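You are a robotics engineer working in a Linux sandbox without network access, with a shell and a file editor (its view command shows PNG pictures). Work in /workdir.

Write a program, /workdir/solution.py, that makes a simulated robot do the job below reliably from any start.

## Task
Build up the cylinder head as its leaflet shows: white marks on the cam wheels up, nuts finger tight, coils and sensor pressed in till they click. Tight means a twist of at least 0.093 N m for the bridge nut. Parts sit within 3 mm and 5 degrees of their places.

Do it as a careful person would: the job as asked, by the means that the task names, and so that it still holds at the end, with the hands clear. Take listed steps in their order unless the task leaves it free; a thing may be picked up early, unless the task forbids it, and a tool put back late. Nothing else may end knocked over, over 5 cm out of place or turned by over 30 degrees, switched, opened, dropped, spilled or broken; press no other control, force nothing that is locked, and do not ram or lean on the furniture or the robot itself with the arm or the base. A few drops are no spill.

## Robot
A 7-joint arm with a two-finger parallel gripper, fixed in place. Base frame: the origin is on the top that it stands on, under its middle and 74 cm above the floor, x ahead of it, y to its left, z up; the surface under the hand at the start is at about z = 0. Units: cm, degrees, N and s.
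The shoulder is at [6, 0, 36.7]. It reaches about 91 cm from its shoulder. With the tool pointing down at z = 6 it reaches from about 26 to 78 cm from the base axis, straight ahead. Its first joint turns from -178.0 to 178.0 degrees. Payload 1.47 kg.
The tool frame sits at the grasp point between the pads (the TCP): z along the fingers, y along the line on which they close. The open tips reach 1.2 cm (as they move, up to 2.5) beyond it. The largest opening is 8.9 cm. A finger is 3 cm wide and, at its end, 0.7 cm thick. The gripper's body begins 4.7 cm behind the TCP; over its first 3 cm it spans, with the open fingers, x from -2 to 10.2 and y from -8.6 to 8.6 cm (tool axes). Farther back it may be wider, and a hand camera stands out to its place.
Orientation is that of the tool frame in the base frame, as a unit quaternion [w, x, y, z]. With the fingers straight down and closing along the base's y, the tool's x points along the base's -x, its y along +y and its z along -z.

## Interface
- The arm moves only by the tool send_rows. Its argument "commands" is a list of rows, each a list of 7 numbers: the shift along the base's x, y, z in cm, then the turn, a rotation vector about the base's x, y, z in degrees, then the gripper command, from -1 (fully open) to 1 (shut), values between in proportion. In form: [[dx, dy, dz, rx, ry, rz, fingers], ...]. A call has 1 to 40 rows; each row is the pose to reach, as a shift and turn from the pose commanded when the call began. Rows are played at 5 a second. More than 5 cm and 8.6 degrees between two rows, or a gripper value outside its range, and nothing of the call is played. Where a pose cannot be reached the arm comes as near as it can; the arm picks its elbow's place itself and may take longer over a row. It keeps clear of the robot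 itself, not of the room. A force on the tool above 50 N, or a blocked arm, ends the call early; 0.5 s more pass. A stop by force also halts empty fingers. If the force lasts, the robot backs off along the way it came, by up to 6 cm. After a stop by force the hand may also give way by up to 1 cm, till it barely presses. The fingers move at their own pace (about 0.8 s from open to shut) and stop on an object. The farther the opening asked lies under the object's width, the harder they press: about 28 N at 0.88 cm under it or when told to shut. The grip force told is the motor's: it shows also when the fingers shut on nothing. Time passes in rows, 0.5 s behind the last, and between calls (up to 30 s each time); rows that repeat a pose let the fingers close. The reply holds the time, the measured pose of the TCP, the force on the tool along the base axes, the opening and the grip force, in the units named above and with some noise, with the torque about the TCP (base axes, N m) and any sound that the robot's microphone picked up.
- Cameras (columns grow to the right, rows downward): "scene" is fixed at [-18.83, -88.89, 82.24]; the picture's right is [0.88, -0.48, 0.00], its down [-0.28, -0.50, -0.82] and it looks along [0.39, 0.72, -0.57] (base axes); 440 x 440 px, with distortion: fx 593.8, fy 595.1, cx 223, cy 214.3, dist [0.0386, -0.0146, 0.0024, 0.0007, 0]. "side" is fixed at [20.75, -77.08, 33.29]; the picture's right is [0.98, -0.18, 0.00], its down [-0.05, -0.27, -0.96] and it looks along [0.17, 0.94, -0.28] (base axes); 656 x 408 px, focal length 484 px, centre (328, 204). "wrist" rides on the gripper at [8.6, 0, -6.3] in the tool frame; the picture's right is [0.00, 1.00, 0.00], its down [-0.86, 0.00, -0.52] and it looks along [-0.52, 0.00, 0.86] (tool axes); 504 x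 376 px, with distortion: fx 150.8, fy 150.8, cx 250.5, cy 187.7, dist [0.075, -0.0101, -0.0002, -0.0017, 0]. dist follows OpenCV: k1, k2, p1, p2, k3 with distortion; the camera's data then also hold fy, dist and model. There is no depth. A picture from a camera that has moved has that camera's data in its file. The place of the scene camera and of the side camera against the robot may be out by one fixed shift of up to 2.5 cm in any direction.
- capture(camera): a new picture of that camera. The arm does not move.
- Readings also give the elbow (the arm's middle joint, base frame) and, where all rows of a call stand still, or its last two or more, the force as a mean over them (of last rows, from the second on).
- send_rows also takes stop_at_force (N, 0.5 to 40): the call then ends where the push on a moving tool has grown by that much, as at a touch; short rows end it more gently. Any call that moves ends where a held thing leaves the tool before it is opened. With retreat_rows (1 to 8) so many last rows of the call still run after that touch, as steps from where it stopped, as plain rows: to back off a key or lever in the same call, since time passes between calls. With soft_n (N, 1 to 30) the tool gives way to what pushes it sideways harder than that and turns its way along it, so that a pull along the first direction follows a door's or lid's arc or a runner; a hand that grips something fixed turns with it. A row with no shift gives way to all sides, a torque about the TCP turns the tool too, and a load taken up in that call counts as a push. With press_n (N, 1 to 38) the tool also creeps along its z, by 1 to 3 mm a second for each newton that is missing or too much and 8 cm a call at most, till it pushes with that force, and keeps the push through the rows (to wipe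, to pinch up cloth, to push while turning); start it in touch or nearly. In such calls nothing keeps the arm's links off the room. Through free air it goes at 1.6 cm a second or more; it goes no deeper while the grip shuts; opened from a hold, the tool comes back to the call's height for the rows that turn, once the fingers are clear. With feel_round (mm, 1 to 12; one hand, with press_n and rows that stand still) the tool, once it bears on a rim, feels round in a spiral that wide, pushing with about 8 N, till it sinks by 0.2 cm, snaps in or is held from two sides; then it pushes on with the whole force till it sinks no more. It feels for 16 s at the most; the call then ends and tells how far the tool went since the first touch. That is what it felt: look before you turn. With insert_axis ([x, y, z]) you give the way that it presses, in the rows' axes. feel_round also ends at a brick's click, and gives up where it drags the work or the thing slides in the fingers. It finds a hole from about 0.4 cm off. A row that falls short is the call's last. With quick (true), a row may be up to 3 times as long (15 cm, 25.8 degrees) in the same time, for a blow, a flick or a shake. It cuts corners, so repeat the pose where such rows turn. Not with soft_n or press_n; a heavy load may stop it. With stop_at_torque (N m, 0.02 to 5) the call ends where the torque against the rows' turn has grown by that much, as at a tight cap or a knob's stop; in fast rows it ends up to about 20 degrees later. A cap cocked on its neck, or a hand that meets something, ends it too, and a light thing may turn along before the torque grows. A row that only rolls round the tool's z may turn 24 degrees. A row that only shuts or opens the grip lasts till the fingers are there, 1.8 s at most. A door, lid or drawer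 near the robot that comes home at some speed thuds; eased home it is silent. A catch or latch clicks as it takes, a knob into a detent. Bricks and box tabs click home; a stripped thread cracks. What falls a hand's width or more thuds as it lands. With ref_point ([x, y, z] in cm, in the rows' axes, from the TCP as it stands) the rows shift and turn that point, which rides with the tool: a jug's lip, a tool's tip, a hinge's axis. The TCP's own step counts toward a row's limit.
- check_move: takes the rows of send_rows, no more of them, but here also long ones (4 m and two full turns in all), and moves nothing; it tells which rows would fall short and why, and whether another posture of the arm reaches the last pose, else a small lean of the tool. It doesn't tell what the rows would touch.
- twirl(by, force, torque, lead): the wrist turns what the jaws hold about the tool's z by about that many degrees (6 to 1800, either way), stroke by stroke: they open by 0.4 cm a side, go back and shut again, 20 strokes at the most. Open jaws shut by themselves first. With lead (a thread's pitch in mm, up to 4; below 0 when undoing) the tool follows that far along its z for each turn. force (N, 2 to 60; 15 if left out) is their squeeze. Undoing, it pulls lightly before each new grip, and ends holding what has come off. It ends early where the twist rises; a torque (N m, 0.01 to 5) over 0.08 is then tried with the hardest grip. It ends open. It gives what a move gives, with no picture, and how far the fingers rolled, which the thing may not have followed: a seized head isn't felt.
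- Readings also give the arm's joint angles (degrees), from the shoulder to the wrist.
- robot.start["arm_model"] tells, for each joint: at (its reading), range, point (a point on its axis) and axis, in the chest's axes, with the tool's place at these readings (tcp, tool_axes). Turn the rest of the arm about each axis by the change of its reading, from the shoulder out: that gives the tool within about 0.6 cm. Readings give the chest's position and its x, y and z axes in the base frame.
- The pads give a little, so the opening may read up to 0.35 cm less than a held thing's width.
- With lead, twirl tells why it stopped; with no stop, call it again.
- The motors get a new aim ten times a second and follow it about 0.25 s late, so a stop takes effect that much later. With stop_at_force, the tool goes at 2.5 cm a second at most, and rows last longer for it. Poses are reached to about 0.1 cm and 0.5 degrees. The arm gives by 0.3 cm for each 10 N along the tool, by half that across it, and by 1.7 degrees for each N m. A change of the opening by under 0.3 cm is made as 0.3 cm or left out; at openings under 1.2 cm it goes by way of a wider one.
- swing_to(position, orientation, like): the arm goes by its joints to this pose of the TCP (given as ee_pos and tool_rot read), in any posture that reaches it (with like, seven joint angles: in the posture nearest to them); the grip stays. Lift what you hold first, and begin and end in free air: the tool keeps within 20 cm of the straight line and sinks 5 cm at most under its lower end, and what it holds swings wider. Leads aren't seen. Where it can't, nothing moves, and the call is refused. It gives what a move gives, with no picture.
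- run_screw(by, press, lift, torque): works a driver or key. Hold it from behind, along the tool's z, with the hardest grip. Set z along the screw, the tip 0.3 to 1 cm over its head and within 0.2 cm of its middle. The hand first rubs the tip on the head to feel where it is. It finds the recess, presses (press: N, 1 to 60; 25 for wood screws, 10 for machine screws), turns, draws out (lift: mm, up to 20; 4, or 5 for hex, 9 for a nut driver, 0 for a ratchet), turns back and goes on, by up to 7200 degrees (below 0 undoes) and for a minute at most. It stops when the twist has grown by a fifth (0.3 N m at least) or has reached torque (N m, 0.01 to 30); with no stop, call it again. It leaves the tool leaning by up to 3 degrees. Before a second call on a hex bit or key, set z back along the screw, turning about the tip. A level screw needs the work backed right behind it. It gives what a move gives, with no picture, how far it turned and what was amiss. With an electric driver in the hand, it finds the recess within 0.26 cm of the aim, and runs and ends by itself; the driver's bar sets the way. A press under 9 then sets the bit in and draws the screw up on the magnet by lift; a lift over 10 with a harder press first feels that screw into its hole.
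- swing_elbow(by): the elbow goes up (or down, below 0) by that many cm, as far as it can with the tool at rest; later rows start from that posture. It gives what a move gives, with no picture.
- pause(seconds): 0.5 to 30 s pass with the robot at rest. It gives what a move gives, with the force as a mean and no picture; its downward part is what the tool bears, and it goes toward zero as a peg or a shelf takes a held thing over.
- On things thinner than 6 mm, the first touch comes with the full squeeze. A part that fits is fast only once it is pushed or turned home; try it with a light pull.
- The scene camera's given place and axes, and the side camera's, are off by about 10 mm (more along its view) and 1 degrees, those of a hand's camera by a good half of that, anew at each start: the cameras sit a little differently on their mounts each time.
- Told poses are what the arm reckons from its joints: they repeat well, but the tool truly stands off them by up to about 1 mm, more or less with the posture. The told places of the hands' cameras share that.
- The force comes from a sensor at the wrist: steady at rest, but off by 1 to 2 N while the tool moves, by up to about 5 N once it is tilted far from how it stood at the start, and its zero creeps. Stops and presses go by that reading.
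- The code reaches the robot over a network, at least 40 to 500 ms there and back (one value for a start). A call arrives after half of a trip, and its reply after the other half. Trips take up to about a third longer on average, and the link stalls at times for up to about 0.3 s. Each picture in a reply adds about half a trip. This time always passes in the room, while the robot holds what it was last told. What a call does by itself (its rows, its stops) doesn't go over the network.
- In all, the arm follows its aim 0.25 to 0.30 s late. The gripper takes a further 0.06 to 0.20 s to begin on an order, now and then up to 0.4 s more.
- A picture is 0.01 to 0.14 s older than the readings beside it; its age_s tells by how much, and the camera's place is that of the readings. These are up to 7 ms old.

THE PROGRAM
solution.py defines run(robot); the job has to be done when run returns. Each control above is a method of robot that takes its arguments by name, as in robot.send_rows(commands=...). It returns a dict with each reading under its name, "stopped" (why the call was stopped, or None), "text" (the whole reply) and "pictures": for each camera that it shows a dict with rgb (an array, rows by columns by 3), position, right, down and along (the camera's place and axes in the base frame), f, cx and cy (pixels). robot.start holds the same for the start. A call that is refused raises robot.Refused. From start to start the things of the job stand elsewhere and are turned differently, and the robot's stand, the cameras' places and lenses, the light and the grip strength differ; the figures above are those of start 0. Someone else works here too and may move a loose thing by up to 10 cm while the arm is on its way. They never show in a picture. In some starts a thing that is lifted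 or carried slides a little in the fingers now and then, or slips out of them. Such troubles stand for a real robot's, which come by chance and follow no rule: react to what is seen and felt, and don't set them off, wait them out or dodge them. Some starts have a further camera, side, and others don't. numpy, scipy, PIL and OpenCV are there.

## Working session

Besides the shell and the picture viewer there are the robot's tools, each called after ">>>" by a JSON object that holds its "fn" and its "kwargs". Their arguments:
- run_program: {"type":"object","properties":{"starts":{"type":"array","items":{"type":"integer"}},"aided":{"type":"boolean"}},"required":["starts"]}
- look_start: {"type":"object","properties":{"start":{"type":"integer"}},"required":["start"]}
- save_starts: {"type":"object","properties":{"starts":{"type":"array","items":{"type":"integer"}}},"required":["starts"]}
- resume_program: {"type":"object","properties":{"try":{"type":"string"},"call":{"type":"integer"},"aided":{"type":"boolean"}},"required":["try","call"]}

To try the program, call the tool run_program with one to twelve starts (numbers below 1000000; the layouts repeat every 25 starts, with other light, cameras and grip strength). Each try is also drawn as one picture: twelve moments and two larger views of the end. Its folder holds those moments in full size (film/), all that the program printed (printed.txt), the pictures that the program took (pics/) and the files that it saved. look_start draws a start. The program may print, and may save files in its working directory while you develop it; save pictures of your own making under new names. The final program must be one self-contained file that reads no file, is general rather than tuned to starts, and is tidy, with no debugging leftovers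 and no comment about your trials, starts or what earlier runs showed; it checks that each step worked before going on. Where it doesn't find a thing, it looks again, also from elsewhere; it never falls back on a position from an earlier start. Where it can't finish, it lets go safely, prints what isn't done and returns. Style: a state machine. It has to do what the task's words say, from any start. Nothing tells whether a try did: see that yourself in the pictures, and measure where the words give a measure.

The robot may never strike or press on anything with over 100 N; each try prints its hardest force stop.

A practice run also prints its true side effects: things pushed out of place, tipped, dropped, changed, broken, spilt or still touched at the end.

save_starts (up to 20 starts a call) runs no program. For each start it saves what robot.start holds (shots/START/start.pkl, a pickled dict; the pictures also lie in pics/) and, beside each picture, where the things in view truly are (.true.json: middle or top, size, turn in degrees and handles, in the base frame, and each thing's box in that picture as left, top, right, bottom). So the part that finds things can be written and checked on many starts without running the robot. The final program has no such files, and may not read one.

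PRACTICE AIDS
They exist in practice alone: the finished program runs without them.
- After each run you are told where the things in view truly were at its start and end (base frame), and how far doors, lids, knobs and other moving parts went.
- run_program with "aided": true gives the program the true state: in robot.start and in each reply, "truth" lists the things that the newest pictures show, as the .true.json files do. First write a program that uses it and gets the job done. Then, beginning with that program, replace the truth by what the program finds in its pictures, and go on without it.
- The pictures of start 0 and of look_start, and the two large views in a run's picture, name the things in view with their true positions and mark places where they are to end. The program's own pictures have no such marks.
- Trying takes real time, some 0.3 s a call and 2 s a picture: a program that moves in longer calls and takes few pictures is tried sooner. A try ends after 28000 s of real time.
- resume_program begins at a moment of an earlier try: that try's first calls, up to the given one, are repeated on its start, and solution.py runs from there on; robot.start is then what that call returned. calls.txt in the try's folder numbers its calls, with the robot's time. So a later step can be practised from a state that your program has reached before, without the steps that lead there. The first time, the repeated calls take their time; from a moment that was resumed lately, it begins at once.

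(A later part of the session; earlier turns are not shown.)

```bash
cd /workdir && sed -n 108,330p src/64_plans.py
```

```text
def onward_cost(scene, thing, pose, seat, limit):
    """What it costs to take a part on from a pose: to its seat, or else to a stage that leaves it more upright."""
    kind, obstacles = thing.kind, scene.obstacles(thing)
    start = Place(kind, pose, obstacles, scene.barred)
    grips = usable(start, grips_of(kind))
    cost = best_grip(start, seat, [grip for grip in grips if grip.fits], limit)[1]
    for stage in stages_of(kind):
        if np.isinf(cost) and stage.rest.pose[2, 2] > pose[2, 2] + 0.1:
            suited = usable(stage.place(kind), grips)
            for frame in staging_frames(scene, thing, stage, apply(pose, kind.middle) * [1, 1, 0])[::2] if suited else ():
                cost = min(cost, best_grip(start, stage.place(kind, frame, obstacles, scene.barred), suited, min(cost, limit))[1])
            cost += STAGING_COST
    return cost


def staged_transfer(scene, thing, start, grips, seat):
    """The best transfer, with one of the grips, to a place from which the part can be taken on to its seat (if any).

    Without a `start`, the part is in the hand already.
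    """
    kind, obstacles, spots = thing.kind, scene.obstacles(thing), free_spots(scene, thing, 4)
    grips = usable(start, grips) if start else grips
    for stage in [*stages_of(kind), *(() if start else makeshift_stages(kind, grips[0]))]:
        suited = usable(stage.place(kind), grips)
        for spot in spots if suited else ():
            best, limit = None, np.inf
            for frame in staging_frames(scene, thing, stage, spot):
                place = stage.place(kind, frame, obstacles, scene.barred)
                grip, cost = best_grip(start or place, place, suited, limit)
                if grip and seat:
                    cost = max(cost, onward_cost(scene, thing, frame @ stage.rest.pose, seat, limit))
                if cost < limit:
                    best, limit = Transfer(thing, grip, start, place, cost + STAGING_COST + 2 * stage.height, stage), cost
                if cost < EASY_COST:
                    break
            if best:
                return best
    return None


def tool_turns(leans=LEANS):
    """The tool pointing down, turned every way, upright and leaning."""
    lean, toward, roll = product(leans, np.arange(0.0, 360.0, 30.0), [0.0, 90.0, 180.0, 270.0])
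    return np.r_[SPINS, turn(Z, toward) @ turn(Y, lean) @ turn(Z, roll)] @ POINTING_DOWN


def touches(scene, thing, points, stroke, turns):
    """Visits that bring the shut tips to one of the points by a thing, with room for a stroke from there.

    The first points are the better ones.
    """
    place = Place(thing.kind, thing.pose, scene.obstacles(thing))
    corners = apply(turns, lattice(BOTH * PAD_HALF_WIDTH, BOTH * 0.7, tip_reach(0.0)))
    lowest = corners[..., 2:] < corners[..., 2:].min(1, keepdims=True) + 0.01
    tools = moved(turns, points[:, None] - (corners * lowest).sum(1) / lowest.sum(1)).reshape(-1, 4, 4)
    costs, room = np.repeat(0.1 * np.arange(len(points)), len(turns)), np.full(len(tools), 1.0)
    for share in spread(0, 1, 1.5 / length(stroke)):
        free = room > 0
        room[free] = np.minimum(room[free], hand_room(moved(tools[free], share * stroke), 0.0, place.obstacles) - 0.15)
    room[room > 0] *= hand_room(tools[room > 0], 0.0, place.own + [BENCH]) > 0.1
    for visit in place.visits(tools, 0.0, room, 12, costs):
        track = follow(visit.joints, along([visit.tool, moved(visit.tool, stroke)], 2.0))
        if track is not None and arm_room(track, place.obstacles + [BENCH]).min() > 0:
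            yield visit


def holds_in_seat(scene, thing, opening):
    """Visits that put the open fingers round a fitted part; at a cam wheel, best with the camera on its outer side."""
    place, section = Place(thing.kind, thing.pose, scene.obstacles(thing)), SEATED_SECTIONS[thing.kind]
    tools = thing.pose @ np.array([grip.tool for grip in section.grips()])
    room = np.minimum(*(hand_room(tools, gap, place.obstacles) for gap in (opening, section.width)))
    return place.visits(tools, opening, room, 10, (thing.kind in CAMS) * 1.0 * (tools[:, :3, 0] @ thing.pose[:3, 0] > 0))


def pushed(thing, contacts, offsets):
    """The poses that a thing goes through, sliding and turning, while a point of it is pushed along the bench."""
    track, steps = [np.tile(thing.pose, (len(contacts), 1, 1))], offsets / 8
    for done in range(8):
        points = contacts + done * steps
        levers = np.cross(Z, points - apply(track[-1], thing.kind.middle))
        angles = np.sum(levers * steps, -1) / (length(levers) ** 2 + (0.55 * thing.kind.size) ** 2)
        track.append(moved(circled(track[-1], points, -np.degrees(angles)), steps))
    return np.array(track)


def ease_of_gripping(thing, poses, obstacles):
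    """For poses that a thing could be slid to: how much room its grips would have, and how well the arm reaches there."""
    place, grips = Place(thing.kind, thing.pose, []), grips_of(thing.kind)
    tools = inverse(thing.pose) @ np.concatenate([place.choices(grip) @ grip.tool for grip in grips])
    tools = np.random.default_rng(0).permutation(tools)[:40]
    room = hand_room(poses[:, None] @ tools, grips[0].width + NARROW, obstacles).clip(-4, 2)
    radius = length((apply(poses, thing.kind.middle) - SHOULDER)[:, :2])
    return room.max(1) + room.mean(1) - np.maximum(26 - radius, 0) / 5 - np.maximum(radius - 66, 0) / 2


def pushes(scene, thing):
    """Ways to push the thing to where it is easier to grip, the best first.

    The finger tips go behind it. Where they have no room for that, they draw it a short way by its top.
    """
    obstacles, centres, radii = scene.obstacles(thing), apply(thing.pose, thing.kind.balls[:, :3]), thing.kind.balls[:, 3]
    ball, angle, mode = product(apart(centres, length(centres - thing.middle), 2.5, 8), np.arange(0.0, 360, 22.5), range(3))
    ways, by_top = turn(Z, angle)[:, :3, 0], mode == 2
    normals, offsets = np.where(by_top[:, None], Z, -ways), np.where(mode[:, None], 3.0, 6.0) * ways
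    contacts = centres[ball] + radii[ball, None] * normals
    track = pushed(thing, contacts, offsets)
    swept = ball_room(track, thing.kind.balls, obstacles + STAND)
    allowed = np.flatnonzero((clearance((contacts + normals)[:, None], 0.0, thing.solids) > 0.7)
                             & (swept.min(0) > np.minimum(swept[0], 0.3) - 0.3)
                             & (scene.area.depth(apply(track[-1], thing.kind.middle)) > thing.kind.size + 2))
    ease = ease_of_gripping(thing, np.r_[[thing.pose], track[-1, allowed]], obstacles)
    gains = (ease[1:] - ease[0]) * np.where(by_top[allowed], 0.4, 1.0)
    rise, back = product([-0.65, 0.0, 0.5], [0.6, 1.2, 2.0])
    for k in allowed[np.argsort(-gains)[:np.sum(gains > 0.15)]]:
        points, stroke = contacts[k] + np.outer(rise * radii[ball[k]], Z) - np.outer(back, ways[k]), offsets[k] + ways[k]
        if by_top[k]:
            points, stroke = contacts[k] + np.array([0.3 * Z - 0.25 * ways[k]]), offsets[k] - 0.6 * Z
        for visit in itertools.islice(touches(scene, thing, points, stroke, tool_turns(PUSHING_LEANS)), 1):
            yield Push(thing, contacts[k], visit, stroke, by_top[k])


def push_for(scene, thing):
    """The best push that has not been tried yet, else one that was tried only once, or None.

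    Tries made before a close look at the thing do not count.
    """
    tried_once = []
    for push in () if thing.rest.enclosed else pushes(scene, thing):
        tries = sum(length(push.contact - old.contact) < 1.0 and angle_between(push.stroke, old.stroke) < 30
                    for old in scene.pushes if old.thing.examined or not thing.examined)
        if not tries:
            return push
        tried_once += [push] * int(tries == 1)
    return next(iter(tried_once), None)


def freeing_step(scene, parts):
    """The gentlest step that gets one of the parts, or a neighbour that is in the way, out into the open; or None."""
    neighbours = [other for thing in parts for other in scene.loose
                  if other not in parts and other.kind in SECTIONS and ball_room(thing.pose, thing.kind.balls, other.solids) < 5
                  and not any(map(source_place(scene, thing).way, grips_of(thing.kind)))
                  and any(map(source_place(scene, thing, other).way, grips_of(thing.kind)))]
    transfers = (staged_transfer(scene, thing, source_place(scene, thing, tight=tight), grips_of(thing.kind), None)
                 for tight in (False, True) for thing in parts + neighbours
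                 if not tight or sum(length(spot - thing.middle) < 1.5 for spot in scene.picks) < 3)
    return next(filter(None, itertools.chain(transfers, (push_for(scene, thing) for thing in parts + neighbours))), None)


def clearing_step(scene):
    """A step toward getting a part out of a place where the fitted camshafts would keep the hand from it, or None."""
    cams = [solid for seat in SEATS if seat.kind in CAMS for solid in placed(seat.kind.solids, scene.head.pose @ seat.pose)]
    for thing in scene.loose:
        if thing.kind in SECTIONS and length(thing.middle - scene.head.middle) < 30:
            start = source_place(scene, thing)
            if not any(map(Place(thing.kind, thing.pose, start.obstacles + cams, lift=start.lift).way, grips_of(thing.kind))):
                if step := freeing_step(scene, [thing]):
                    return step
    return None


def plan_for(scene, seat, regripping):
    """The next step toward filling the seat: a Transfer, a Push, or None.

    Once `regripping` has begun, any way straight to the seat is taken, however awkward.
    """
    grips, end = grips_of(seat.kind), seat_place(scene, seat, None)
    fitting = [grip for grip in grips if grip.fits]
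    parts = sorted(scene.parts(seat.kind), key=lambda thing: abs(length(thing.middle - SHOULDER * X) - 42))
    starts, best = {thing: source_place(scene, thing) for thing in parts}, None
    for thing, start in starts.items():
        grip, cost = best_grip(start, end, fitting, best.cost if best else np.inf)
        best = Transfer(thing, grip, start, end, cost) if grip else best
        if cost < EASY_COST:
            return best
    for thing, start in starts.items():
        if not best or best.cost > EASY_COST + STAGING_COST and not regripping:
            detour = staged_transfer(scene, thing, start, grips, end)
            best = detour if detour and (not best or detour.cost < best.cost) else best
        if best:
            return best
    return freeing_step(scene, parts)
```

```bash
cd /workdir && cat src/63_scene.py src/55_search.py; tail -40 runs/052_start337/log.txt | cut -c1-200
```

```text
# ---------------------------------------------------------------------------------------------------------
# What is known of the bench
# ---------------------------------------------------------------------------------------------------------

class Scene:
    """The head, the leaflet, the loose things and the parts that are fitted.

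    Things that are `lost` are kept clear of till they turn up again. `unsure` are finds that still need a close
    look, and `mistaken` those that it has not borne out since the last pick. `pushes` are those tried so far, and
    `picks` the spots at which a grip has been tried. Parts of the kinds in `upset` have fallen or been let go unseen.
    `barred` are tool poses that the arm could not get to.
    """

    def __init__(self, head, leaflet, area):
        self.head, self.leaflet, self.area = head, leaflet, area
        self.loose, self.fitted, self.lost, self.unsure = [], {}, [], []
        self.mistaken, self.pushes, self.picks, self.barred, self.upset = [], [], [], [], set()

    def solids(self, *without):
        things = [self.head, self.leaflet, *self.loose, *self.fitted.values()]
        return [solid for thing in things if thing not in without for solid in thing.solids]

    def obstacles(self, *without):
        """The things' solids, those of lost things, and the wall behind the leaflet."""
        wall = box((-40, -18.5), (-150, 150), (0, 150)).at(self.leaflet.pose)
        return self.solids(*without) + [solid for thing in self.lost for solid in thing.solids] + [wall]

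    def swing_obstacles(self, height):
        """For swings, the space over the bench counts as taken up to a height."""
        return self.obstacles() + [layer(height)]

    def assembly(self):
        """The head and its fitted parts as one thing. The bridges sit exactly enough to aim by."""
        solids = [solid for seat in self.fitted for solid in placed(seat.kind.solids, seat.pose)]
        outlines = [solid for seat in self.fitted if seat.kind is BRIDGE for solid in placed(BRIDGE.outlines, seat.pose)]
        return Thing(replace(HEAD, solids=HEAD.solids + solids, outlines=HEAD.outlines + outlines), self.head.pose, self.head.rest)

    def parts(self, kind):
        return [thing for thing in self.loose if thing.kind is kind]

    def perches(self, kind):
        """The rests on top of other things in which a part is looked for, once one of its kind has been upset.

        The board's holes would pass for nuts, and on the head only a part with a colour of its own shows.
        """
        slabs = self.parts(TRAY) + self.parts(BOARD) * (kind is not NUT)
        rests = [replace(rest, pose=moved(rest.pose, 2 * slab.middle[2] * Z), perch=slab)
                 for slab in slabs for rest in kind.rests if not rest.enclosed]
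        if kind in (*CAMS, COIL, SENSOR):
            rests += [Rest(shift(z=height) @ turn(Y, pitch) @ kind.rests[0].pose, (1.0, 0, 5), perch=self.head)
                      for height, pitch in itertools.product((7.5, 9.5, 11.5), spread(-20, 12, 8))]
        return rests if kind in self.upset else []

    def missing(self, kind):
        return STOCK[kind][0] - len(self.parts(kind)) - sum(seat.kind is kind for seat in self.fitted)

    def gone(self, views):
        """The loose things that the views show to be no longer there."""
        return [thing for thing in self.loose if is_gone(thing, views, STAND + self.solids(thing))]

    def shifted(self, views, area):
        """The loose things in the area whose edges the views do not show where they were."""
        def matches(thing):
            edges = fit_edges(Thing(thing.kind, thing.pose), views, [0.15, 0.15, 0, 0, 0, 0], None, STAND + self.solids(thing))
            return edges is None or edges > 0.25

        return [thing for thing in self.loose if views and area.depth(thing.middle) > -thing.kind.size and not matches(thing)]

    def lose(self, thing):
        self.loose.remove(thing)
        self.lost.append(thing)

    def reconsider(self, views, kind):
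        """Gives up parts that are thought to lie where the views clearly show one of the kind."""
        self.mistaken = []
        others = [thing for thing in self.loose if thing.kind in SECTIONS and thing.kind is not kind and not thing.examined]
        for found in find(kind, Evidence(views, STAND + self.solids(*others)), self.area, max(self.missing(kind), 0)):
            for other in others:
                likelier = found.score > max(STOCK[kind][1], other.score - 0.05)
                if likelier and other in self.loose and not has_room(found, other.solids, 0.5):
                    self.lose(other)

    def find_missing(self, views, area, sought=None):
        """Adds the missing things that the views show, and returns them. For the `sought` kind a faint likeness will do."""
        evidence, added = Evidence(views, STAND + self.solids()), []
        for kind, (_, least) in STOCK.items():
            wrong = [thing.middle for thing in self.mistaken if thing.kind is kind]
            found = find(kind, evidence, area, self.missing(kind) + len(wrong), self.perches(kind)) if self.missing(kind) else []
            found = [thing for thing in found if thing.score > (0.33 if kind is sought else least)
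                     and all(length(thing.middle - spot) > 1.5 for spot in wrong)]
            for thing in found[:self.missing(kind)]:
                self.loose.append(thing)
                added.append(thing)
                evidence.cover(thing.solids)
                alike = sorted((lost for lost in self.lost if lost.kind is kind), key=lambda lost: length(lost.middle - thing.middle))
                self.lost = [lost for lost in self.lost if lost not in alike[:1]]
        for thing in added:
            settle(thing, STAND + self.solids(thing))
        return added


# ---------------------------------------------------------------------------------------------------------
# Finding things by their colours
# ---------------------------------------------------------------------------------------------------------

class Evidence:
    """What several views together show at points in space, leaving out what known solids hide."""

    def __init__(self, views, solids):
        self.views, self.solids = views, []
        self.depths = [view.depths([solid.grown(0.25) for solid in view.hand]) for view in views]
        self.cover(solids)

    def cover(self, solids):
        self.solids += solids
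        grown = [solid.grown(0.25) for solid in solids]
        self.depths = [np.minimum(depths, view.depths(grown)) for view, depths in zip(self.views, self.depths)]

    def shows(self, colour, points, unseen=0.5):
        """How surely the points show the colour, from 0 to 1."""
        weights = np.full(points.shape[:-1], 6e-5)
        total = unseen * weights
        for view, depths in zip(self.views, self.depths):
            local = view.local(points).astype(np.float32)
            pixels, distance = view.pixels(local), np.sqrt(np.einsum("...i,...i", local, local))
            inside = view.inside(pixels)
            column, row = np.moveaxis((pixels * inside[..., None] + 0.5).astype(np.int32), -1, 0)
            weight = (inside & (distance < depths[row // 2, column // 2])) / distance ** 2
            total, weights = total + weight * view.colours[colour][row, column] / 255, weights + weight
        return total / weights

    def agreement(self, marks, poses):
        """How well the views bear out the marks at each pose, from 0 to 1."""
        scores = np.ones(len(poses))
        for mark in marks:
            shown = self.shows(mark.colour, apply(poses, mark.points), 0.25 * mark.share).mean(-1)
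            scores *= np.minimum(shown / mark.share, 1) if mark.present else 1 - shown
        return scores ** (1 / len(marks))

    def bears_out(self, thing):
        return self.agreement(thing.kind.marks_in(thing.rest), thing.pose[None])[0]


def apart(points, scores, distance, count):
    """Indices of the best points, no two of them nearer than the distance."""
    left, chosen = np.argsort(-scores), []
    while len(left) and len(chosen) < count:
        chosen.append(left[0])
        left = left[length(points[left] - points[left[0]]) > distance]
    return np.array(chosen, int)


def rough_poses(kind, rest, evidence, area, count):
    """The poses, in one way of resting, that agree best with the views on a coarse grid over the area."""
    marks, anchor = kind.marks_in(rest), apply(rest.pose, kind.marks[0].points[0])
    spots = area.spots(kind.grain) + anchor[2] * Z
    if rest.perch:
        spots = spots[clearance(spots[:, None] * [1, 1, 0], 0.0, rest.perch.solids[:1], 99) < 0.7 * kind.size]
    shown = evidence.shows(marks[0].colour, spots, 0.0)
    spots = spots[np.argsort(-shown)[:min(np.sum(shown > 0.35), 1500)]]
    radius = max(length(apply(rest.pose, mark.points)[:, :2] - anchor[:2]).max() for mark in marks)
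    yaws = spread(0, 360, np.degrees(1.6 * kind.grain / radius))[:-1] if radius > 3 else [0.0]
    poses = moved(turn(Z, yaws) @ moved(rest.pose, -anchor), spots[:, None]).reshape(-1, 4, 4)
    scores = np.ones(len(poses))
    for mark in marks:
        thinned = Mark(mark.colour, mark.points[::len(poses) * len(mark.points) // 200000 + 1], mark.present, mark.share)
        scores *= evidence.agreement([thinned], poses) + 0.02
        kept = np.argsort(-scores)[:max(len(poses) // 4, 3000)]
        poses, scores = poses[kept], scores[kept]
    ends = apply(poses, np.array([mark.points[-1] for mark in marks])).reshape(len(poses), 3 * len(marks))
    return poses[apart(ends, scores, 4 * kind.grain, count)], radius


def lying_axis(thing):
    return thing.pose[:3, 2] if thing.kind.is_round and abs(thing.pose[2, 2]) < 0.9 else thing.pose[:3, 0]


def level_frame(thing):
    """A frame at the thing's middle: z up, x along the way that the thing lies."""
    return shift(*thing.middle) @ turn(Z, heading(lying_axis(thing)))


def settle(thing, solids):
    """Lays a thing that leans on nothing just as it has to rest on the bench, since pictures tell its height less well."""
    kind, frame = thing.kind, level_frame(thing)
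    resting = min((Thing(kind, rest.pose) for rest in (*kind.rests, *kind.upsets)),
                  key=lambda other: abs(other.middle[2] - thing.middle[2]) + 4 * abs(other.pose[2, 2] - thing.pose[2, 2]))
    rise, pitch = resting.middle[2] - thing.middle[2], angle_between(lying_axis(resting), Z) - angle_between(lying_axis(thing), Z)
    if rise > -0.5 and abs(pitch) < 6 and ball_room(thing.pose, kind.balls, solids) > 0.5:
        thing.pose = frame @ shift(z=rise) @ turn(Y, pitch) @ inverse(frame) @ thing.pose


def polish(thing, evidence, radius):
    """Moves the thing to where its marks agree best with the views, and tells how well they do."""
    kind, random, frame = thing.kind, np.random.default_rng(0), level_frame(thing)
    reach = np.r_[2 * kind.grain, 2 * kind.grain, thing.rest.slack, np.degrees(3 * kind.grain / radius)]
    best = np.zeros((1, 6))
    for width in (0.45, 0.25, 0.12):
        tries = np.r_[best, np.clip(best[random.integers(len(best), size=120)] + width * random.normal(size=(120, 6)), -1, 1)]
        poses = frame @ nudge(tries * reach) @ inverse(frame) @ thing.pose
        scores = evidence.agreement(kind.marks_in(thing.rest), poses) - 0.02 * np.mean(tries[:, 2:5] ** 2, 1)
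        best = tries[np.argsort(-scores)[:10]]
    thing.pose = frame @ nudge(best.mean(0) * reach) @ inverse(frame) @ thing.pose
    return scores.max()


def candidates(kind, evidence, area, count, perches):
    """Things of the kind that the views suggest in the area, with their scores, the likeliest first."""
    found = []
    for rest in (*kind.rests, *perches):
        poses, radius = rough_poses(kind, rest, evidence, area, count)
        for thing in [Thing(kind, pose, rest) for pose in poses[evidence.agreement(kind.marks_in(rest), poses) > 0.35]]:
            found.append((polish(thing, evidence, radius), thing))
    return sorted(found, key=lambda pair: -pair[0])


class Area:
    """A convex part of the bench, given by points that it holds."""

    def __init__(self, points, margin=0.0):
        around = (np.asarray(points)[:, None, :2] + ring(max(margin, 0.01), 0, 16)[:, :2]).reshape(-1, 2)
        self.hull, self.inset = ConvexHull(around), max(-margin, 0.0)

    def depth(self, points):
        """How far inside its border the points lie."""
        return -(points[..., :2] @ self.hull.equations[:, :2].T + self.hull.equations[:, 2]).max(-1) - self.inset

    def spots(self, step):
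        low, high = self.hull.min_bound, self.hull.max_bound
        spots = lattice(spread(low[0], high[0], step), spread(low[1], high[1], step))
        return spots[self.depth(spots) > 0]


def bench_area(evidence):
    """The part of the bench that the views show within the arm's reach."""
    axis = spread(-100, 100, 1.5)
    spots = lattice(axis + SHOULDER[0], axis)
    wooden = (evidence.shows(Colour.BENCH, spots, 0.0) > 0.6) & (length(spots - SHOULDER * X) < 100)
    wooden = cv2.morphologyEx(wooden.reshape(len(axis), -1).astype(np.uint8), cv2.MORPH_OPEN, np.ones((3, 3), np.uint8))
    return Area(spots[wooden.ravel() > 0], -1.0)


def fit_resting(thing, views, blockers, settled=False):
    """Fits the edges of a thing that rests on the bench; see fit_edges. Once it is `settled`, its height and pitch stay."""
    grain, slack = thing.kind.grain * (1.2 if settled else 1.0), np.multiply(thing.rest.slack, Y if settled else 1)
    yaw = 0.0 if thing.kind.is_round and abs(thing.pose[2, 2]) > 0.9 else np.degrees(2 * grain / thing.kind.size)
    return fit_edges(thing, views, np.r_[grain, grain, slack, yaw], level_frame(thing), blockers)


def overlap(thing, solids):
    """How deep the thing reaches into the solids, apart from the end of it that stands in a holder."""
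    centres, radii = apply(thing.pose, thing.kind.balls[:, :3]), thing.kind.balls[:, 3]
    free = centres[:, 2] > thing.rest.enclosed
    return -clearance(centres[free], radii[free], solids, 0.0)


def has_room(thing, solids, leeway=0.9):
    return bool(overlap(thing, solids) < leeway)


def find(kind, evidence, area, count=1, perches=()):
    """Up to `count` things of the kind that both colours and edges bear out; each gets its `score`.

    `perches` are further rests to look for them in.
    """
    likely, found = [], []
    for colours, thing in candidates(kind, evidence, area, count + 3, perches):
        if colours > 0.5 and len(likely) < 2 * count + 4 and has_room(thing, evidence.solids, 1.6):
            edges = fit_resting(thing, evidence.views, evidence.solids) or 0.0
            thing.score = evidence.bears_out(thing) * (0.5 + 0.5 * edges)
            likely += [thing] * has_room(thing, evidence.solids)
    for thing in sorted(likely, key=lambda thing: -thing.score):
        if len(found) < count and all(overlap(thing, other.solids) < 0.4 for other in found):
            found.append(thing)
    return found


def share_showing(colour, points, views, blockers, farthest):
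    """The share of the points in sight that show the colour, or None if too few of them are in sight."""
    total, count = 0.0, 0
    for view in views:
        near = points[length(points - view.eye) < farthest]
        seen = near[view.sees(near, [solid.grown(0.4) for solid in blockers])]
        total += np.sum(sample(view.colours[colour], view.pixels(view.local(seen)))) / 255 if len(seen) else 0
        count += len(seen)
    return total / count if count >= len(points) else None


def is_gone(thing, views, blockers):
    """Whether the views show the bare bench where it is thought to be."""
    bare = False
    for mark in [mark for mark in thing.kind.marks if mark.present]:
        own, bench = (share_showing(colour, apply(thing.pose, mark.points), views, blockers, 60 * thing.kind.grain)
                      for colour in (mark.colour, Colour.BENCH))
        if own is not None and own > 0.4 * mark.share:
            return False
        bare |= own is not None and own < 0.25 * mark.share and bench > 0.6
    return bare


def calibrate(head, views, blockers):
    """Fits the head and the camera's correction together, and tells what share of the head's edges is found."""
    camera, rough, results = views[0].camera, head.pose, []
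    for depth in (0.0, -1.4, 1.4):
        head.pose, camera.correction = rough, shift(z=depth)
        for scale in (1.0, 0.5):
            edges = fit_edges(head, views, scale * np.array([1.2, 1.2, 0, 0, 0, 3]), None, blockers,
                              scale * np.array([0.8, 0.8, 0.9, 1.4, 1.4, 1.4]))
        results.append((edges or 0.0, head.pose, camera.correction))
    _, head.pose, camera.correction = max(results, key=lambda result: result[0])
    boss = replace(HEAD, outlines=HEAD.outlines[-2:])
    head.pose = max((head.pose, head.pose @ turn(Z, 180.0)),
                    key=lambda pose: fit_edges(Thing(boss, pose), views, np.zeros(6), None, blockers) or 0.0)
    return fit_edges(head, views, [0.3, 0.3, 0, 0, 0, 0.6], None, blockers, [0.2, 0.2, 0.2, 0.4, 0.4, 0.4]) or 0.0
CHOOSE #476 t661 cpu42 m203
! choose: the tappet cannot be taken to its seat
RECOVER #476 t661 cpu47 m203
CHOOSE #478 t668 cpu47 m203
SEARCH #478 t668 cpu47 m203
  scene 5 tap:0.83 coi:0.79 cam:0.60 inl:0.68 exh:0.69 coi:0.79 sen:0.64 bri:0.75 tap:0.59 nut:0.83
CHOOSE #493 t683 cpu48 m203
EXAMINE #493 t683 cpu48 m203
  ends 0.06 0.15
  first 90.00 0.57 [0.46 0.04 0.10]
  ends 0.06 0.01
  examined tappet 2 tilt 90.00 score 0.57 [10.13 -10.95 1.40] 
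CHOOSE #509 t712 cpu50 m203
! choose: the tappet cannot be taken to its seat
RECOVER #509 t712 cpu55 m203
CHOOSE #511 t718 cpu55 m203
SEARCH #511 t718 cpu55 m203
  scene 5 tap:0.83 coi:0.79 cam:0.60 inl:0.68 exh:0.69 coi:0.79 sen:0.64 bri:0.75 tap:0.58 nut:0.83
CHOOSE #526 t734 cpu55 m203
EXAMINE #526 t734 cpu55 m203
  ends 0.06 0.17
  first 90.00 0.59 [0.31 0.00 0.10]
  ends 0.02 0.06
  examined tappet 2 tilt 90.00 score 0.55 [10.13 -10.81 1.40] 
CHOOSE #543 t767 cpu58 m203
! choose: the tappet cannot be taken to its seat
RECOVER #543 t767 cpu63 m203
CHOOSE #545 t773 cpu63 m203
SEARCH #545 t773 cpu63 m203
  scene 5 tap:0.83 coi:0.79 cam:0.60 inl:0.68 exh:0.69 coi:0.79 sen:0.64 bri:0.75 tap:0.59 nut:0.83
CHOOSE #560 t789 cpu63 m203
EXAMINE #560 t789 cpu63 m203
  ends 0.06 0.16
  first 90.00 0.59 [0.41 0.02 0.10]
  ends 0.06 0.02
  examined tappet 2 tilt 90.00 score 0.55 [10.13 -10.92 1.40] 
CHOOSE #576 t818 cpu65 m203
! choose: the tappet cannot be taken to its seat
FINISH #576 t818 cpu70 m203
! Not done: not fitted: tappet, inlet camshaft, exhaust camshaft, bridge, bridge, nut, nut, nut, nut, coil, coil, sensor
```

View /workdir/runs/052_start337/film.png

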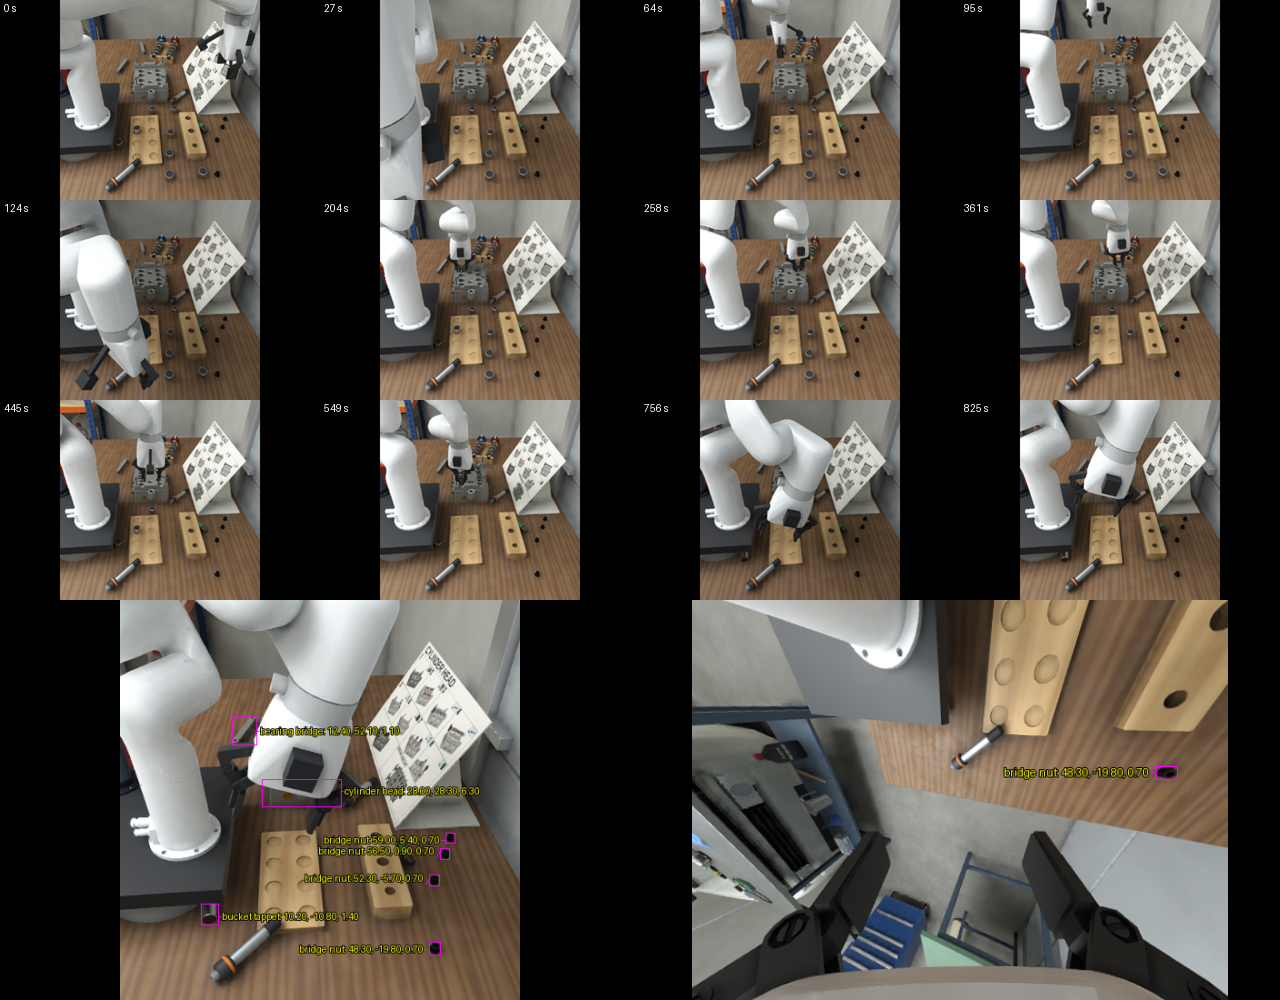

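```bash
cd /workdir && cat dev/vis.py | head -60; cat dev/t318b.py; cat src/57_examine.py; grep -n "STAND" src/10_geometry.py src/20_robot.py src/30_things.py | head; grep -n -A12 "^TAPPET" src/30_things.py; grep -n -A22 "^HEAD" src/30_things.py
```

```text
import sys,pickle,time,json,glob
sys.path.insert(0,'/workdir'); sys.path.insert(0,'/workdir/dev')
from core import *
import core
from geo import sheet, pk
np.set_printoptions(linewidth=200,suppress=True,precision=2)
core.log=lambda *a:None; core.log_tilt=lambda *a:''
def draw(view,things,scale=2,crop=None,colour=(255,0,0),blockers=(),size=None):
    pts=[]
    for t in things:
        sh=t.kind; eye=apply(inverse(t.pose),view.eye)
        P=np.concatenate([s.edges(eye,0.55*sh.grain)[0] for s in sh.outlines]); P=P[~hidden(eye,P,[s.grown(-.02) for s in sh.solids])]
        P=apply(t.pose,P); P=P[view.sees(P,blockers)]; pts.append(view.pixels(view.local(P)))
    uv=np.concatenate(pts) if pts else np.zeros((0,2)); im=view.rgb; o=np.zeros(2)
    if crop is not None and len(uv):
        mid=(uv.min(0)+uv.max(0))/2; h=int(max(np.ptp(uv,axis=0).max()/2+crop,16)); o=np.round(mid-h).astype(int)
        im=cv2.copyMakeBorder(im,400,400,400,400,0)[o[1]+400:o[1]+400+2*h,o[0]+400:o[0]+400+2*h]
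        if size: scale=size/(2*h)
    elif crop is not None: return np.zeros((size or 50,size or 50,3),np.uint8)
    im=np.ascontiguousarray(cv2.resize(im,None,fx=scale,fy=scale,interpolation=cv2.INTER_CUBIC))
    for p in (uv-o+.5)*scale-.5: cv2.circle(im,(int(round(p[0]*4)),int(round(p[1]*4))),4,colour,-1,cv2.LINE_AA,2)
    return im
def truth(s):
    T={}
    for f in sorted(glob.glob(f'/workdir/shots/{s%25}/pics/*.true.json')):
        for t in json.load(open(f))['things']: T[(t['name'],tuple(t['centre']))]=t
    return list(T.values())

def survey(s):
    f=glob.glob(f'/workdir/runs/0*_start{s}/survey.pkl')[0]; cam=Camera(CAMERA_MOUNT)
    st=pickle.load(open(f'/workdir/shots/{s}/start.pkl','rb'))
    w,x,y,z=st['tool_rot']; T=shift(*st['ee_pos']); T[:3,:3]=Rotation.from_quat([x,y,z,w]).as_matrix()
    cam.mount=inverse(T)@camera_pose(st['pictures']['wrist'])
    V=[View(p,cam,8.9) for p in pickle.load(open(f,'rb'))]; cam.balance(V); return V
PAL=np.array([(90,50,20),(255,220,0),(130,130,130),(-50,-50,0),(-80,-80,60),(125,125,125),(255,0,0),(0,200,255),(0,255,0),(255,120,255)])/255
def false(v): return np.clip(np.einsum('chw,ck->hwk',np.array([v.colours[c] for c in Colour],float),PAL),0,255).astype(np.uint8)
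KINDS={k.name:k for k in (HEAD,LEAFLET,RACK,TRAY,BOARD,INLET_CAM,EXHAUST_CAM,TAPPET,BRIDGE,NUT,COIL,SENSOR)}
def load(s):
    V=survey2(s) if glob.glob(f'/workdir/runs/0*_start{s}/survey2.pkl') else survey(s); T,c,a=pickle.load(open(f'/workdir/dev/inv{s}.pkl','rb')); V[0].camera.correction=c
    return V,[Thing(KINDS[n],p,KINDS[n].rests[r],sc) for n,p,sc,r in T],Area(a)
def mosaic(V,things,area=None,res=.18,z=1.5,marks=(),lim=None):
    lo,hi=(area.hull.min_bound-3,area.hull.max_bound+3) if lim is None else map(np.array,lim)
    xs=np.arange(hi[0],lo[0],-res); ys=np.arange(hi[1],lo[1],-res); P=lattice(xs,ys,z)
    best=np.zeros(len(P)); im=np.zeros((len(P),3)); big=STAND[:1]+STAND[3:]+[t.solids[0] for t in things if t.kind is LEAFLET]
    for v in V:
        d=P-v.eye; w=(-d[:,2]/length(d))**2/length(d); uv=v.pixels(v.local(P)); ok=v.inside(uv); c,r=(uv*ok[:,None]).astype(int).T
        w=w*ok*(length(d)<v.depths(v.hand+big)[r//2,c//2]); m=w>best; best[m]=w[m]
        g=110/np.median(v.rgb[...,1][v.colours[Colour.BENCH]>200]) if (v.colours[Colour.BENCH]>200).any() else 1
        im[m]=sample(v.rgb,uv[m])*g
    im=np.ascontiguousarray(np.clip(im,0,255).reshape(len(xs),len(ys),3).astype(np.uint8))
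    px=lambda p:np.stack([(hi[1]-p[...,1])/res,(hi[0]-p[...,0])/res],-1).astype(np.int32)
    if area is not None: cv2.polylines(im,[px(area.hull.points[area.hull.vertices])],True,(0,255,0),1)
    for t in things:
        B=t.kind.balls; pts=(apply(t.pose,B[:,:3])[:,None]+ring(1,0,12)*(B[:,3,None,None]+.3)).reshape(-1,3)
        cv2.polylines(im,[cv2.convexHull(px(pts))],True,(0,255,255),1); cv2.putText(im,f'{t.kind.name[0]}{t.score*100:.0f}',tuple(px(t.middle)+[8,0]),0,.36,(255,255,0),1)
    for m in marks: cv2.drawMarker(im,tuple(px(np.array(m))),(255,0,0),1,7,1)
    return im
def views_from(D):
    cam=Camera(D['mount']); V=[]
    for d in D['views']:
from vis import *
D=pickle.load(open(f'../runs/050_start318/state658.pkl','rb')); sc,cam=restore(D)
for i in range(6):
    t0=time.time(); p=plan_for(sc,SEATS[7],False)
    if not isinstance(p,Transfer): print(p); break
    a,b=p.start.way(p.grip),p.end.way(p.grip)
    print('%.1fs'%(time.time()-t0),p.cost,'stage',p.stage.pose[:3,2],p.stage.height,'start',a.tool[:3,3],a.tool[:3,2],a.tool[:3,0],a.empty.joints.round(),'end',b.part[:3,3],b.part[:3,2],b.tool[:3,2],b.loaded.joints.round())
    sc.barred.append(a.tool)


# ---------------------------------------------------------------------------------------------------------
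# Close looks: which way up a part lies, and how a fitted one sits
# ---------------------------------------------------------------------------------------------------------

SHIM_UNEVENNESS = 0.06


def ways_to_lie(thing, solids, upset):
    """Guesses at how a part lies where it was seen: each way up, turned each way, on the bench or on what is there.

    It can only be upside down if a part of its kind has been `upset`. On the head it can only be rolled otherwise.
    """
    kind, bearing = thing.kind, heading(level_frame(thing)[:3, 0])
    if thing.rest.on_head:
        for roll in np.arange(0.0, 360, 360 if kind.is_round else 30):
            yield Thing(kind, thing.pose @ turn(X, roll), replace(thing.rest, slack=(0.3, 15, 2)))
        return
    ground = 20 - min(solid.entry(thing.middle * [1, 1, 0] + 20 * Z, -Z[None])[0] for solid in solids + [BENCH] if not solid.round)
    leaning = ball_room(thing.pose, kind.balls, solids) < 0.5
    rests = [rest for rest in (*kind.rests, *kind.upsets) if upset or rest.pose[2, 2] > -0.9]
    for height, rest in itertools.product(np.unique([0.0, round(ground, 1)]), rests):
        standing = kind.is_round and abs(rest.pose[2, 2]) > 0.9
        slack = np.add(rest.slack, np.array([0.5, 12 * (standing or not kind.is_round), 12]) * (leaning or height > 0))
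        for yaw in np.arange(0.0, 360, 360 if standing else 30 if kind.size < 3.5 else 180):
            pose = turn(Z, bearing + yaw) @ moved(rest.pose, height * Z)
            yield Thing(kind, moved(pose, (thing.middle - apply(pose, kind.middle)) * [1, 1, 0]), replace(rest, slack=slack))


def in_each_view(thing, views, blockers):
    """For each view that shows the thing: the view, the pose that suits it alone best, and the share of edges found."""
    for view in views:
        seen = Thing(thing.kind, thing.pose)
        edges = fit_edges(seen, [view], [0.08, 0.08, 0.08, 0, 0, 0], None, blockers)
        if edges is not None:
            yield view, seen.pose, edges


def likeness(thing, views, blockers):
    """How well the views bear out the details of a thing at its pose, from 0 to 1; less if only its outline is in sight."""
    detail = Thing(thing.kind.detail or thing.kind, thing.pose)
    edges = np.mean([edges for _, _, edges in in_each_view(detail, views, blockers)]
                    or [0.6 * edges for _, _, edges in in_each_view(thing, views, blockers)] or [0.0])
    for mark in detail.kind.marks if thing.kind.detail else ():
        shown = share_showing(mark.colour, apply(thing.pose, mark.points), views, blockers, 60) or 0.0
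        edges = (edges + min(shown / mark.share, 1)) / 2
    return edges


def unevenness(tappet, face, views, blockers):
    """How unevenly one of a tappet's ends is shaded: its flat shim hardly, its hollow much."""
    disc, found = np.r_[ring(0.9, 0, 16), ring(0.6, 0, 10), ring(0.3, 0, 5)], []
    for view, pose, _ in in_each_view(tappet, views, blockers):
        end = pose @ face
        shown = disc[view.sees(apply(end, disc), blockers)]
        if angle_between(view.eye - end[:3, 3], end[:3, 2]) < 68 and len(shown) > 0.7 * len(disc):
            shades = sample(cv2.blur(view.rgb, (3, 3)), view.pixels(view.local(apply(end, shown)))).mean(-1)
            slope = shown + Z
            found.append(np.std(shades - slope @ np.linalg.lstsq(slope, shades, rcond=None)[0]) / (shades.mean() + 10))
    return np.median(found) if found else SHIM_UNEVENNESS


def as_it_lies(thing, views, solids, upset):
    """The way of lying that the views bear out best, as a thing whose score is its likeness."""
    blockers, tried = STAND + solids, []
    for guess in ways_to_lie(thing, solids, upset):
        tried.append((fit_resting(guess, views, blockers) or 0.0, guess))
    tried = sorted(tried, key=lambda pair: -pair[0])[:12]
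    for _, guess in tried:
        guess.score = likeness(guess, views, blockers)
    best = max(tried, key=lambda pair: pair[0] + 2 * pair[1].score)[1]
    if best.kind is TAPPET and (upset or abs(best.pose[2, 2]) < 0.9):
        top, foot = (unevenness(best, face, views, blockers) for face in (shift(z=2.6), flipped(0.0)))
        log("  ends", top, foot)
        best.pose = best.pose @ flipped(2.6) if top > foot else best.pose
    best.rest = replace(best.rest, slack=np.minimum(best.rest.slack, 0 if best.kind.is_round else 5))
    settle(best, blockers)
    return best


def mark_angle(cam, view, blockers):
    """The angle about a fitted camshaft's axis by which its white mark is off the top; None if the view does not tell."""
    frame, rolls, best, angle = cam.pose @ shift(-11.55), np.arange(-180.0, 180.0, 3.0), 0.45, None
    face = apply(cam.pose @ turn(X, rolls), lattice(-12.15, [-0.3, 0, 0.3], [2.45, 2.6, 2.75])).reshape(-1, 3)
    whiteness = sample(view.rgb, view.pixels(view.local(face))).min(-1) * view.sees(face, blockers)
    whitest = rolls[np.argmax(whiteness.reshape(len(rolls), -1).mean(1) * (1 - np.abs(rolls) / 600))]
    for guess in whitest + np.array([0.0, -9.0, 9.0]):
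        wheel = Thing(cam.kind.detail, cam.pose @ turn(X, guess))
        edges = fit_edges(wheel, [view], [0.25, 0.12, 0.08, 8, 0, 0], frame, blockers) or 0.0
        if edges > best:
            best, angle = edges + 0.03, float(turn_between(frame, wheel.pose) @ frame[:3, 0])
    log("  mark", cam.kind.name[:2], angle, best, log_tilt(cam))
    return angle
src/20_robot.py:24:STAND = [box((-13.6, 13.6), (-13.1, 22.1), (7, 10)), cylinder(11.2, (0, 7)), cylinder(3.2, (10, 150), -10, 17),
242:TAPPET, BRIDGE, NUT, COIL, SENSOR = tappet_kind(), bridge_kind(), nut_kind(), coil_kind(), sensor_kind()
243-
244-# How many there are of each loose thing, in the order of looking for them, and the score from which a find counts.
245-STOCK = {TRAY: (1, 0.5), BOARD: (1, 0.5), RACK: (1, 0.45), INLET_CAM: (1, 0.45), EXHAUST_CAM: (1, 0.45), COIL: (2, 0.5),
246-         SENSOR: (1, 0.47), BRIDGE: (2, 0.62), TAPPET: (8, 0.52), NUT: (4, 0.66)}
247-
248-
249-@dataclass(eq=False)
250-class Seat:
251-    """A part's place in the head's frame.
252-
253-    The part can first touch the head `entry` above that pose, and is let go when it is at most `release` above it.
254-    """
238:HEAD, LEAFLET, RACK = head_kind(), leaflet_kind(), rack_kind()
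239-TRAY, BOARD = slab_kind("tappet tray", 12.0, 5.8, 1.5), slab_kind("coil board", 10.5, 3.4, 3.6)
240-INLET_CAM, EXHAUST_CAM = camshaft_kind("inlet camshaft", Colour.BLUE), camshaft_kind("exhaust camshaft", Colour.RED)
241-CAMS = INLET_CAM, EXHAUST_CAM
242-TAPPET, BRIDGE, NUT, COIL, SENSOR = tappet_kind(), bridge_kind(), nut_kind(), coil_kind(), sensor_kind()
243-
244-# How many there are of each loose thing, in the order of looking for them, and the score from which a find counts.
245-STOCK = {TRAY: (1, 0.5), BOARD: (1, 0.5), RACK: (1, 0.45), INLET_CAM: (1, 0.45), EXHAUST_CAM: (1, 0.45), COIL: (2, 0.5),
246-         SENSOR: (1, 0.47), BRIDGE: (2, 0.62), TAPPET: (8, 0.52), NUT: (4, 0.66)}
247-
248-
249-@dataclass(eq=False)
250-class Seat:
251-    """A part's place in the head's frame.
252-
253-    The part can first touch the head `entry` above that pose, and is let go when it is at most `release` above it.
254-    """
255-    kind: Kind
256-    pose: np.ndarray
257-    entry: float
258-    release: float = 0.0
259-
260-    @property
```

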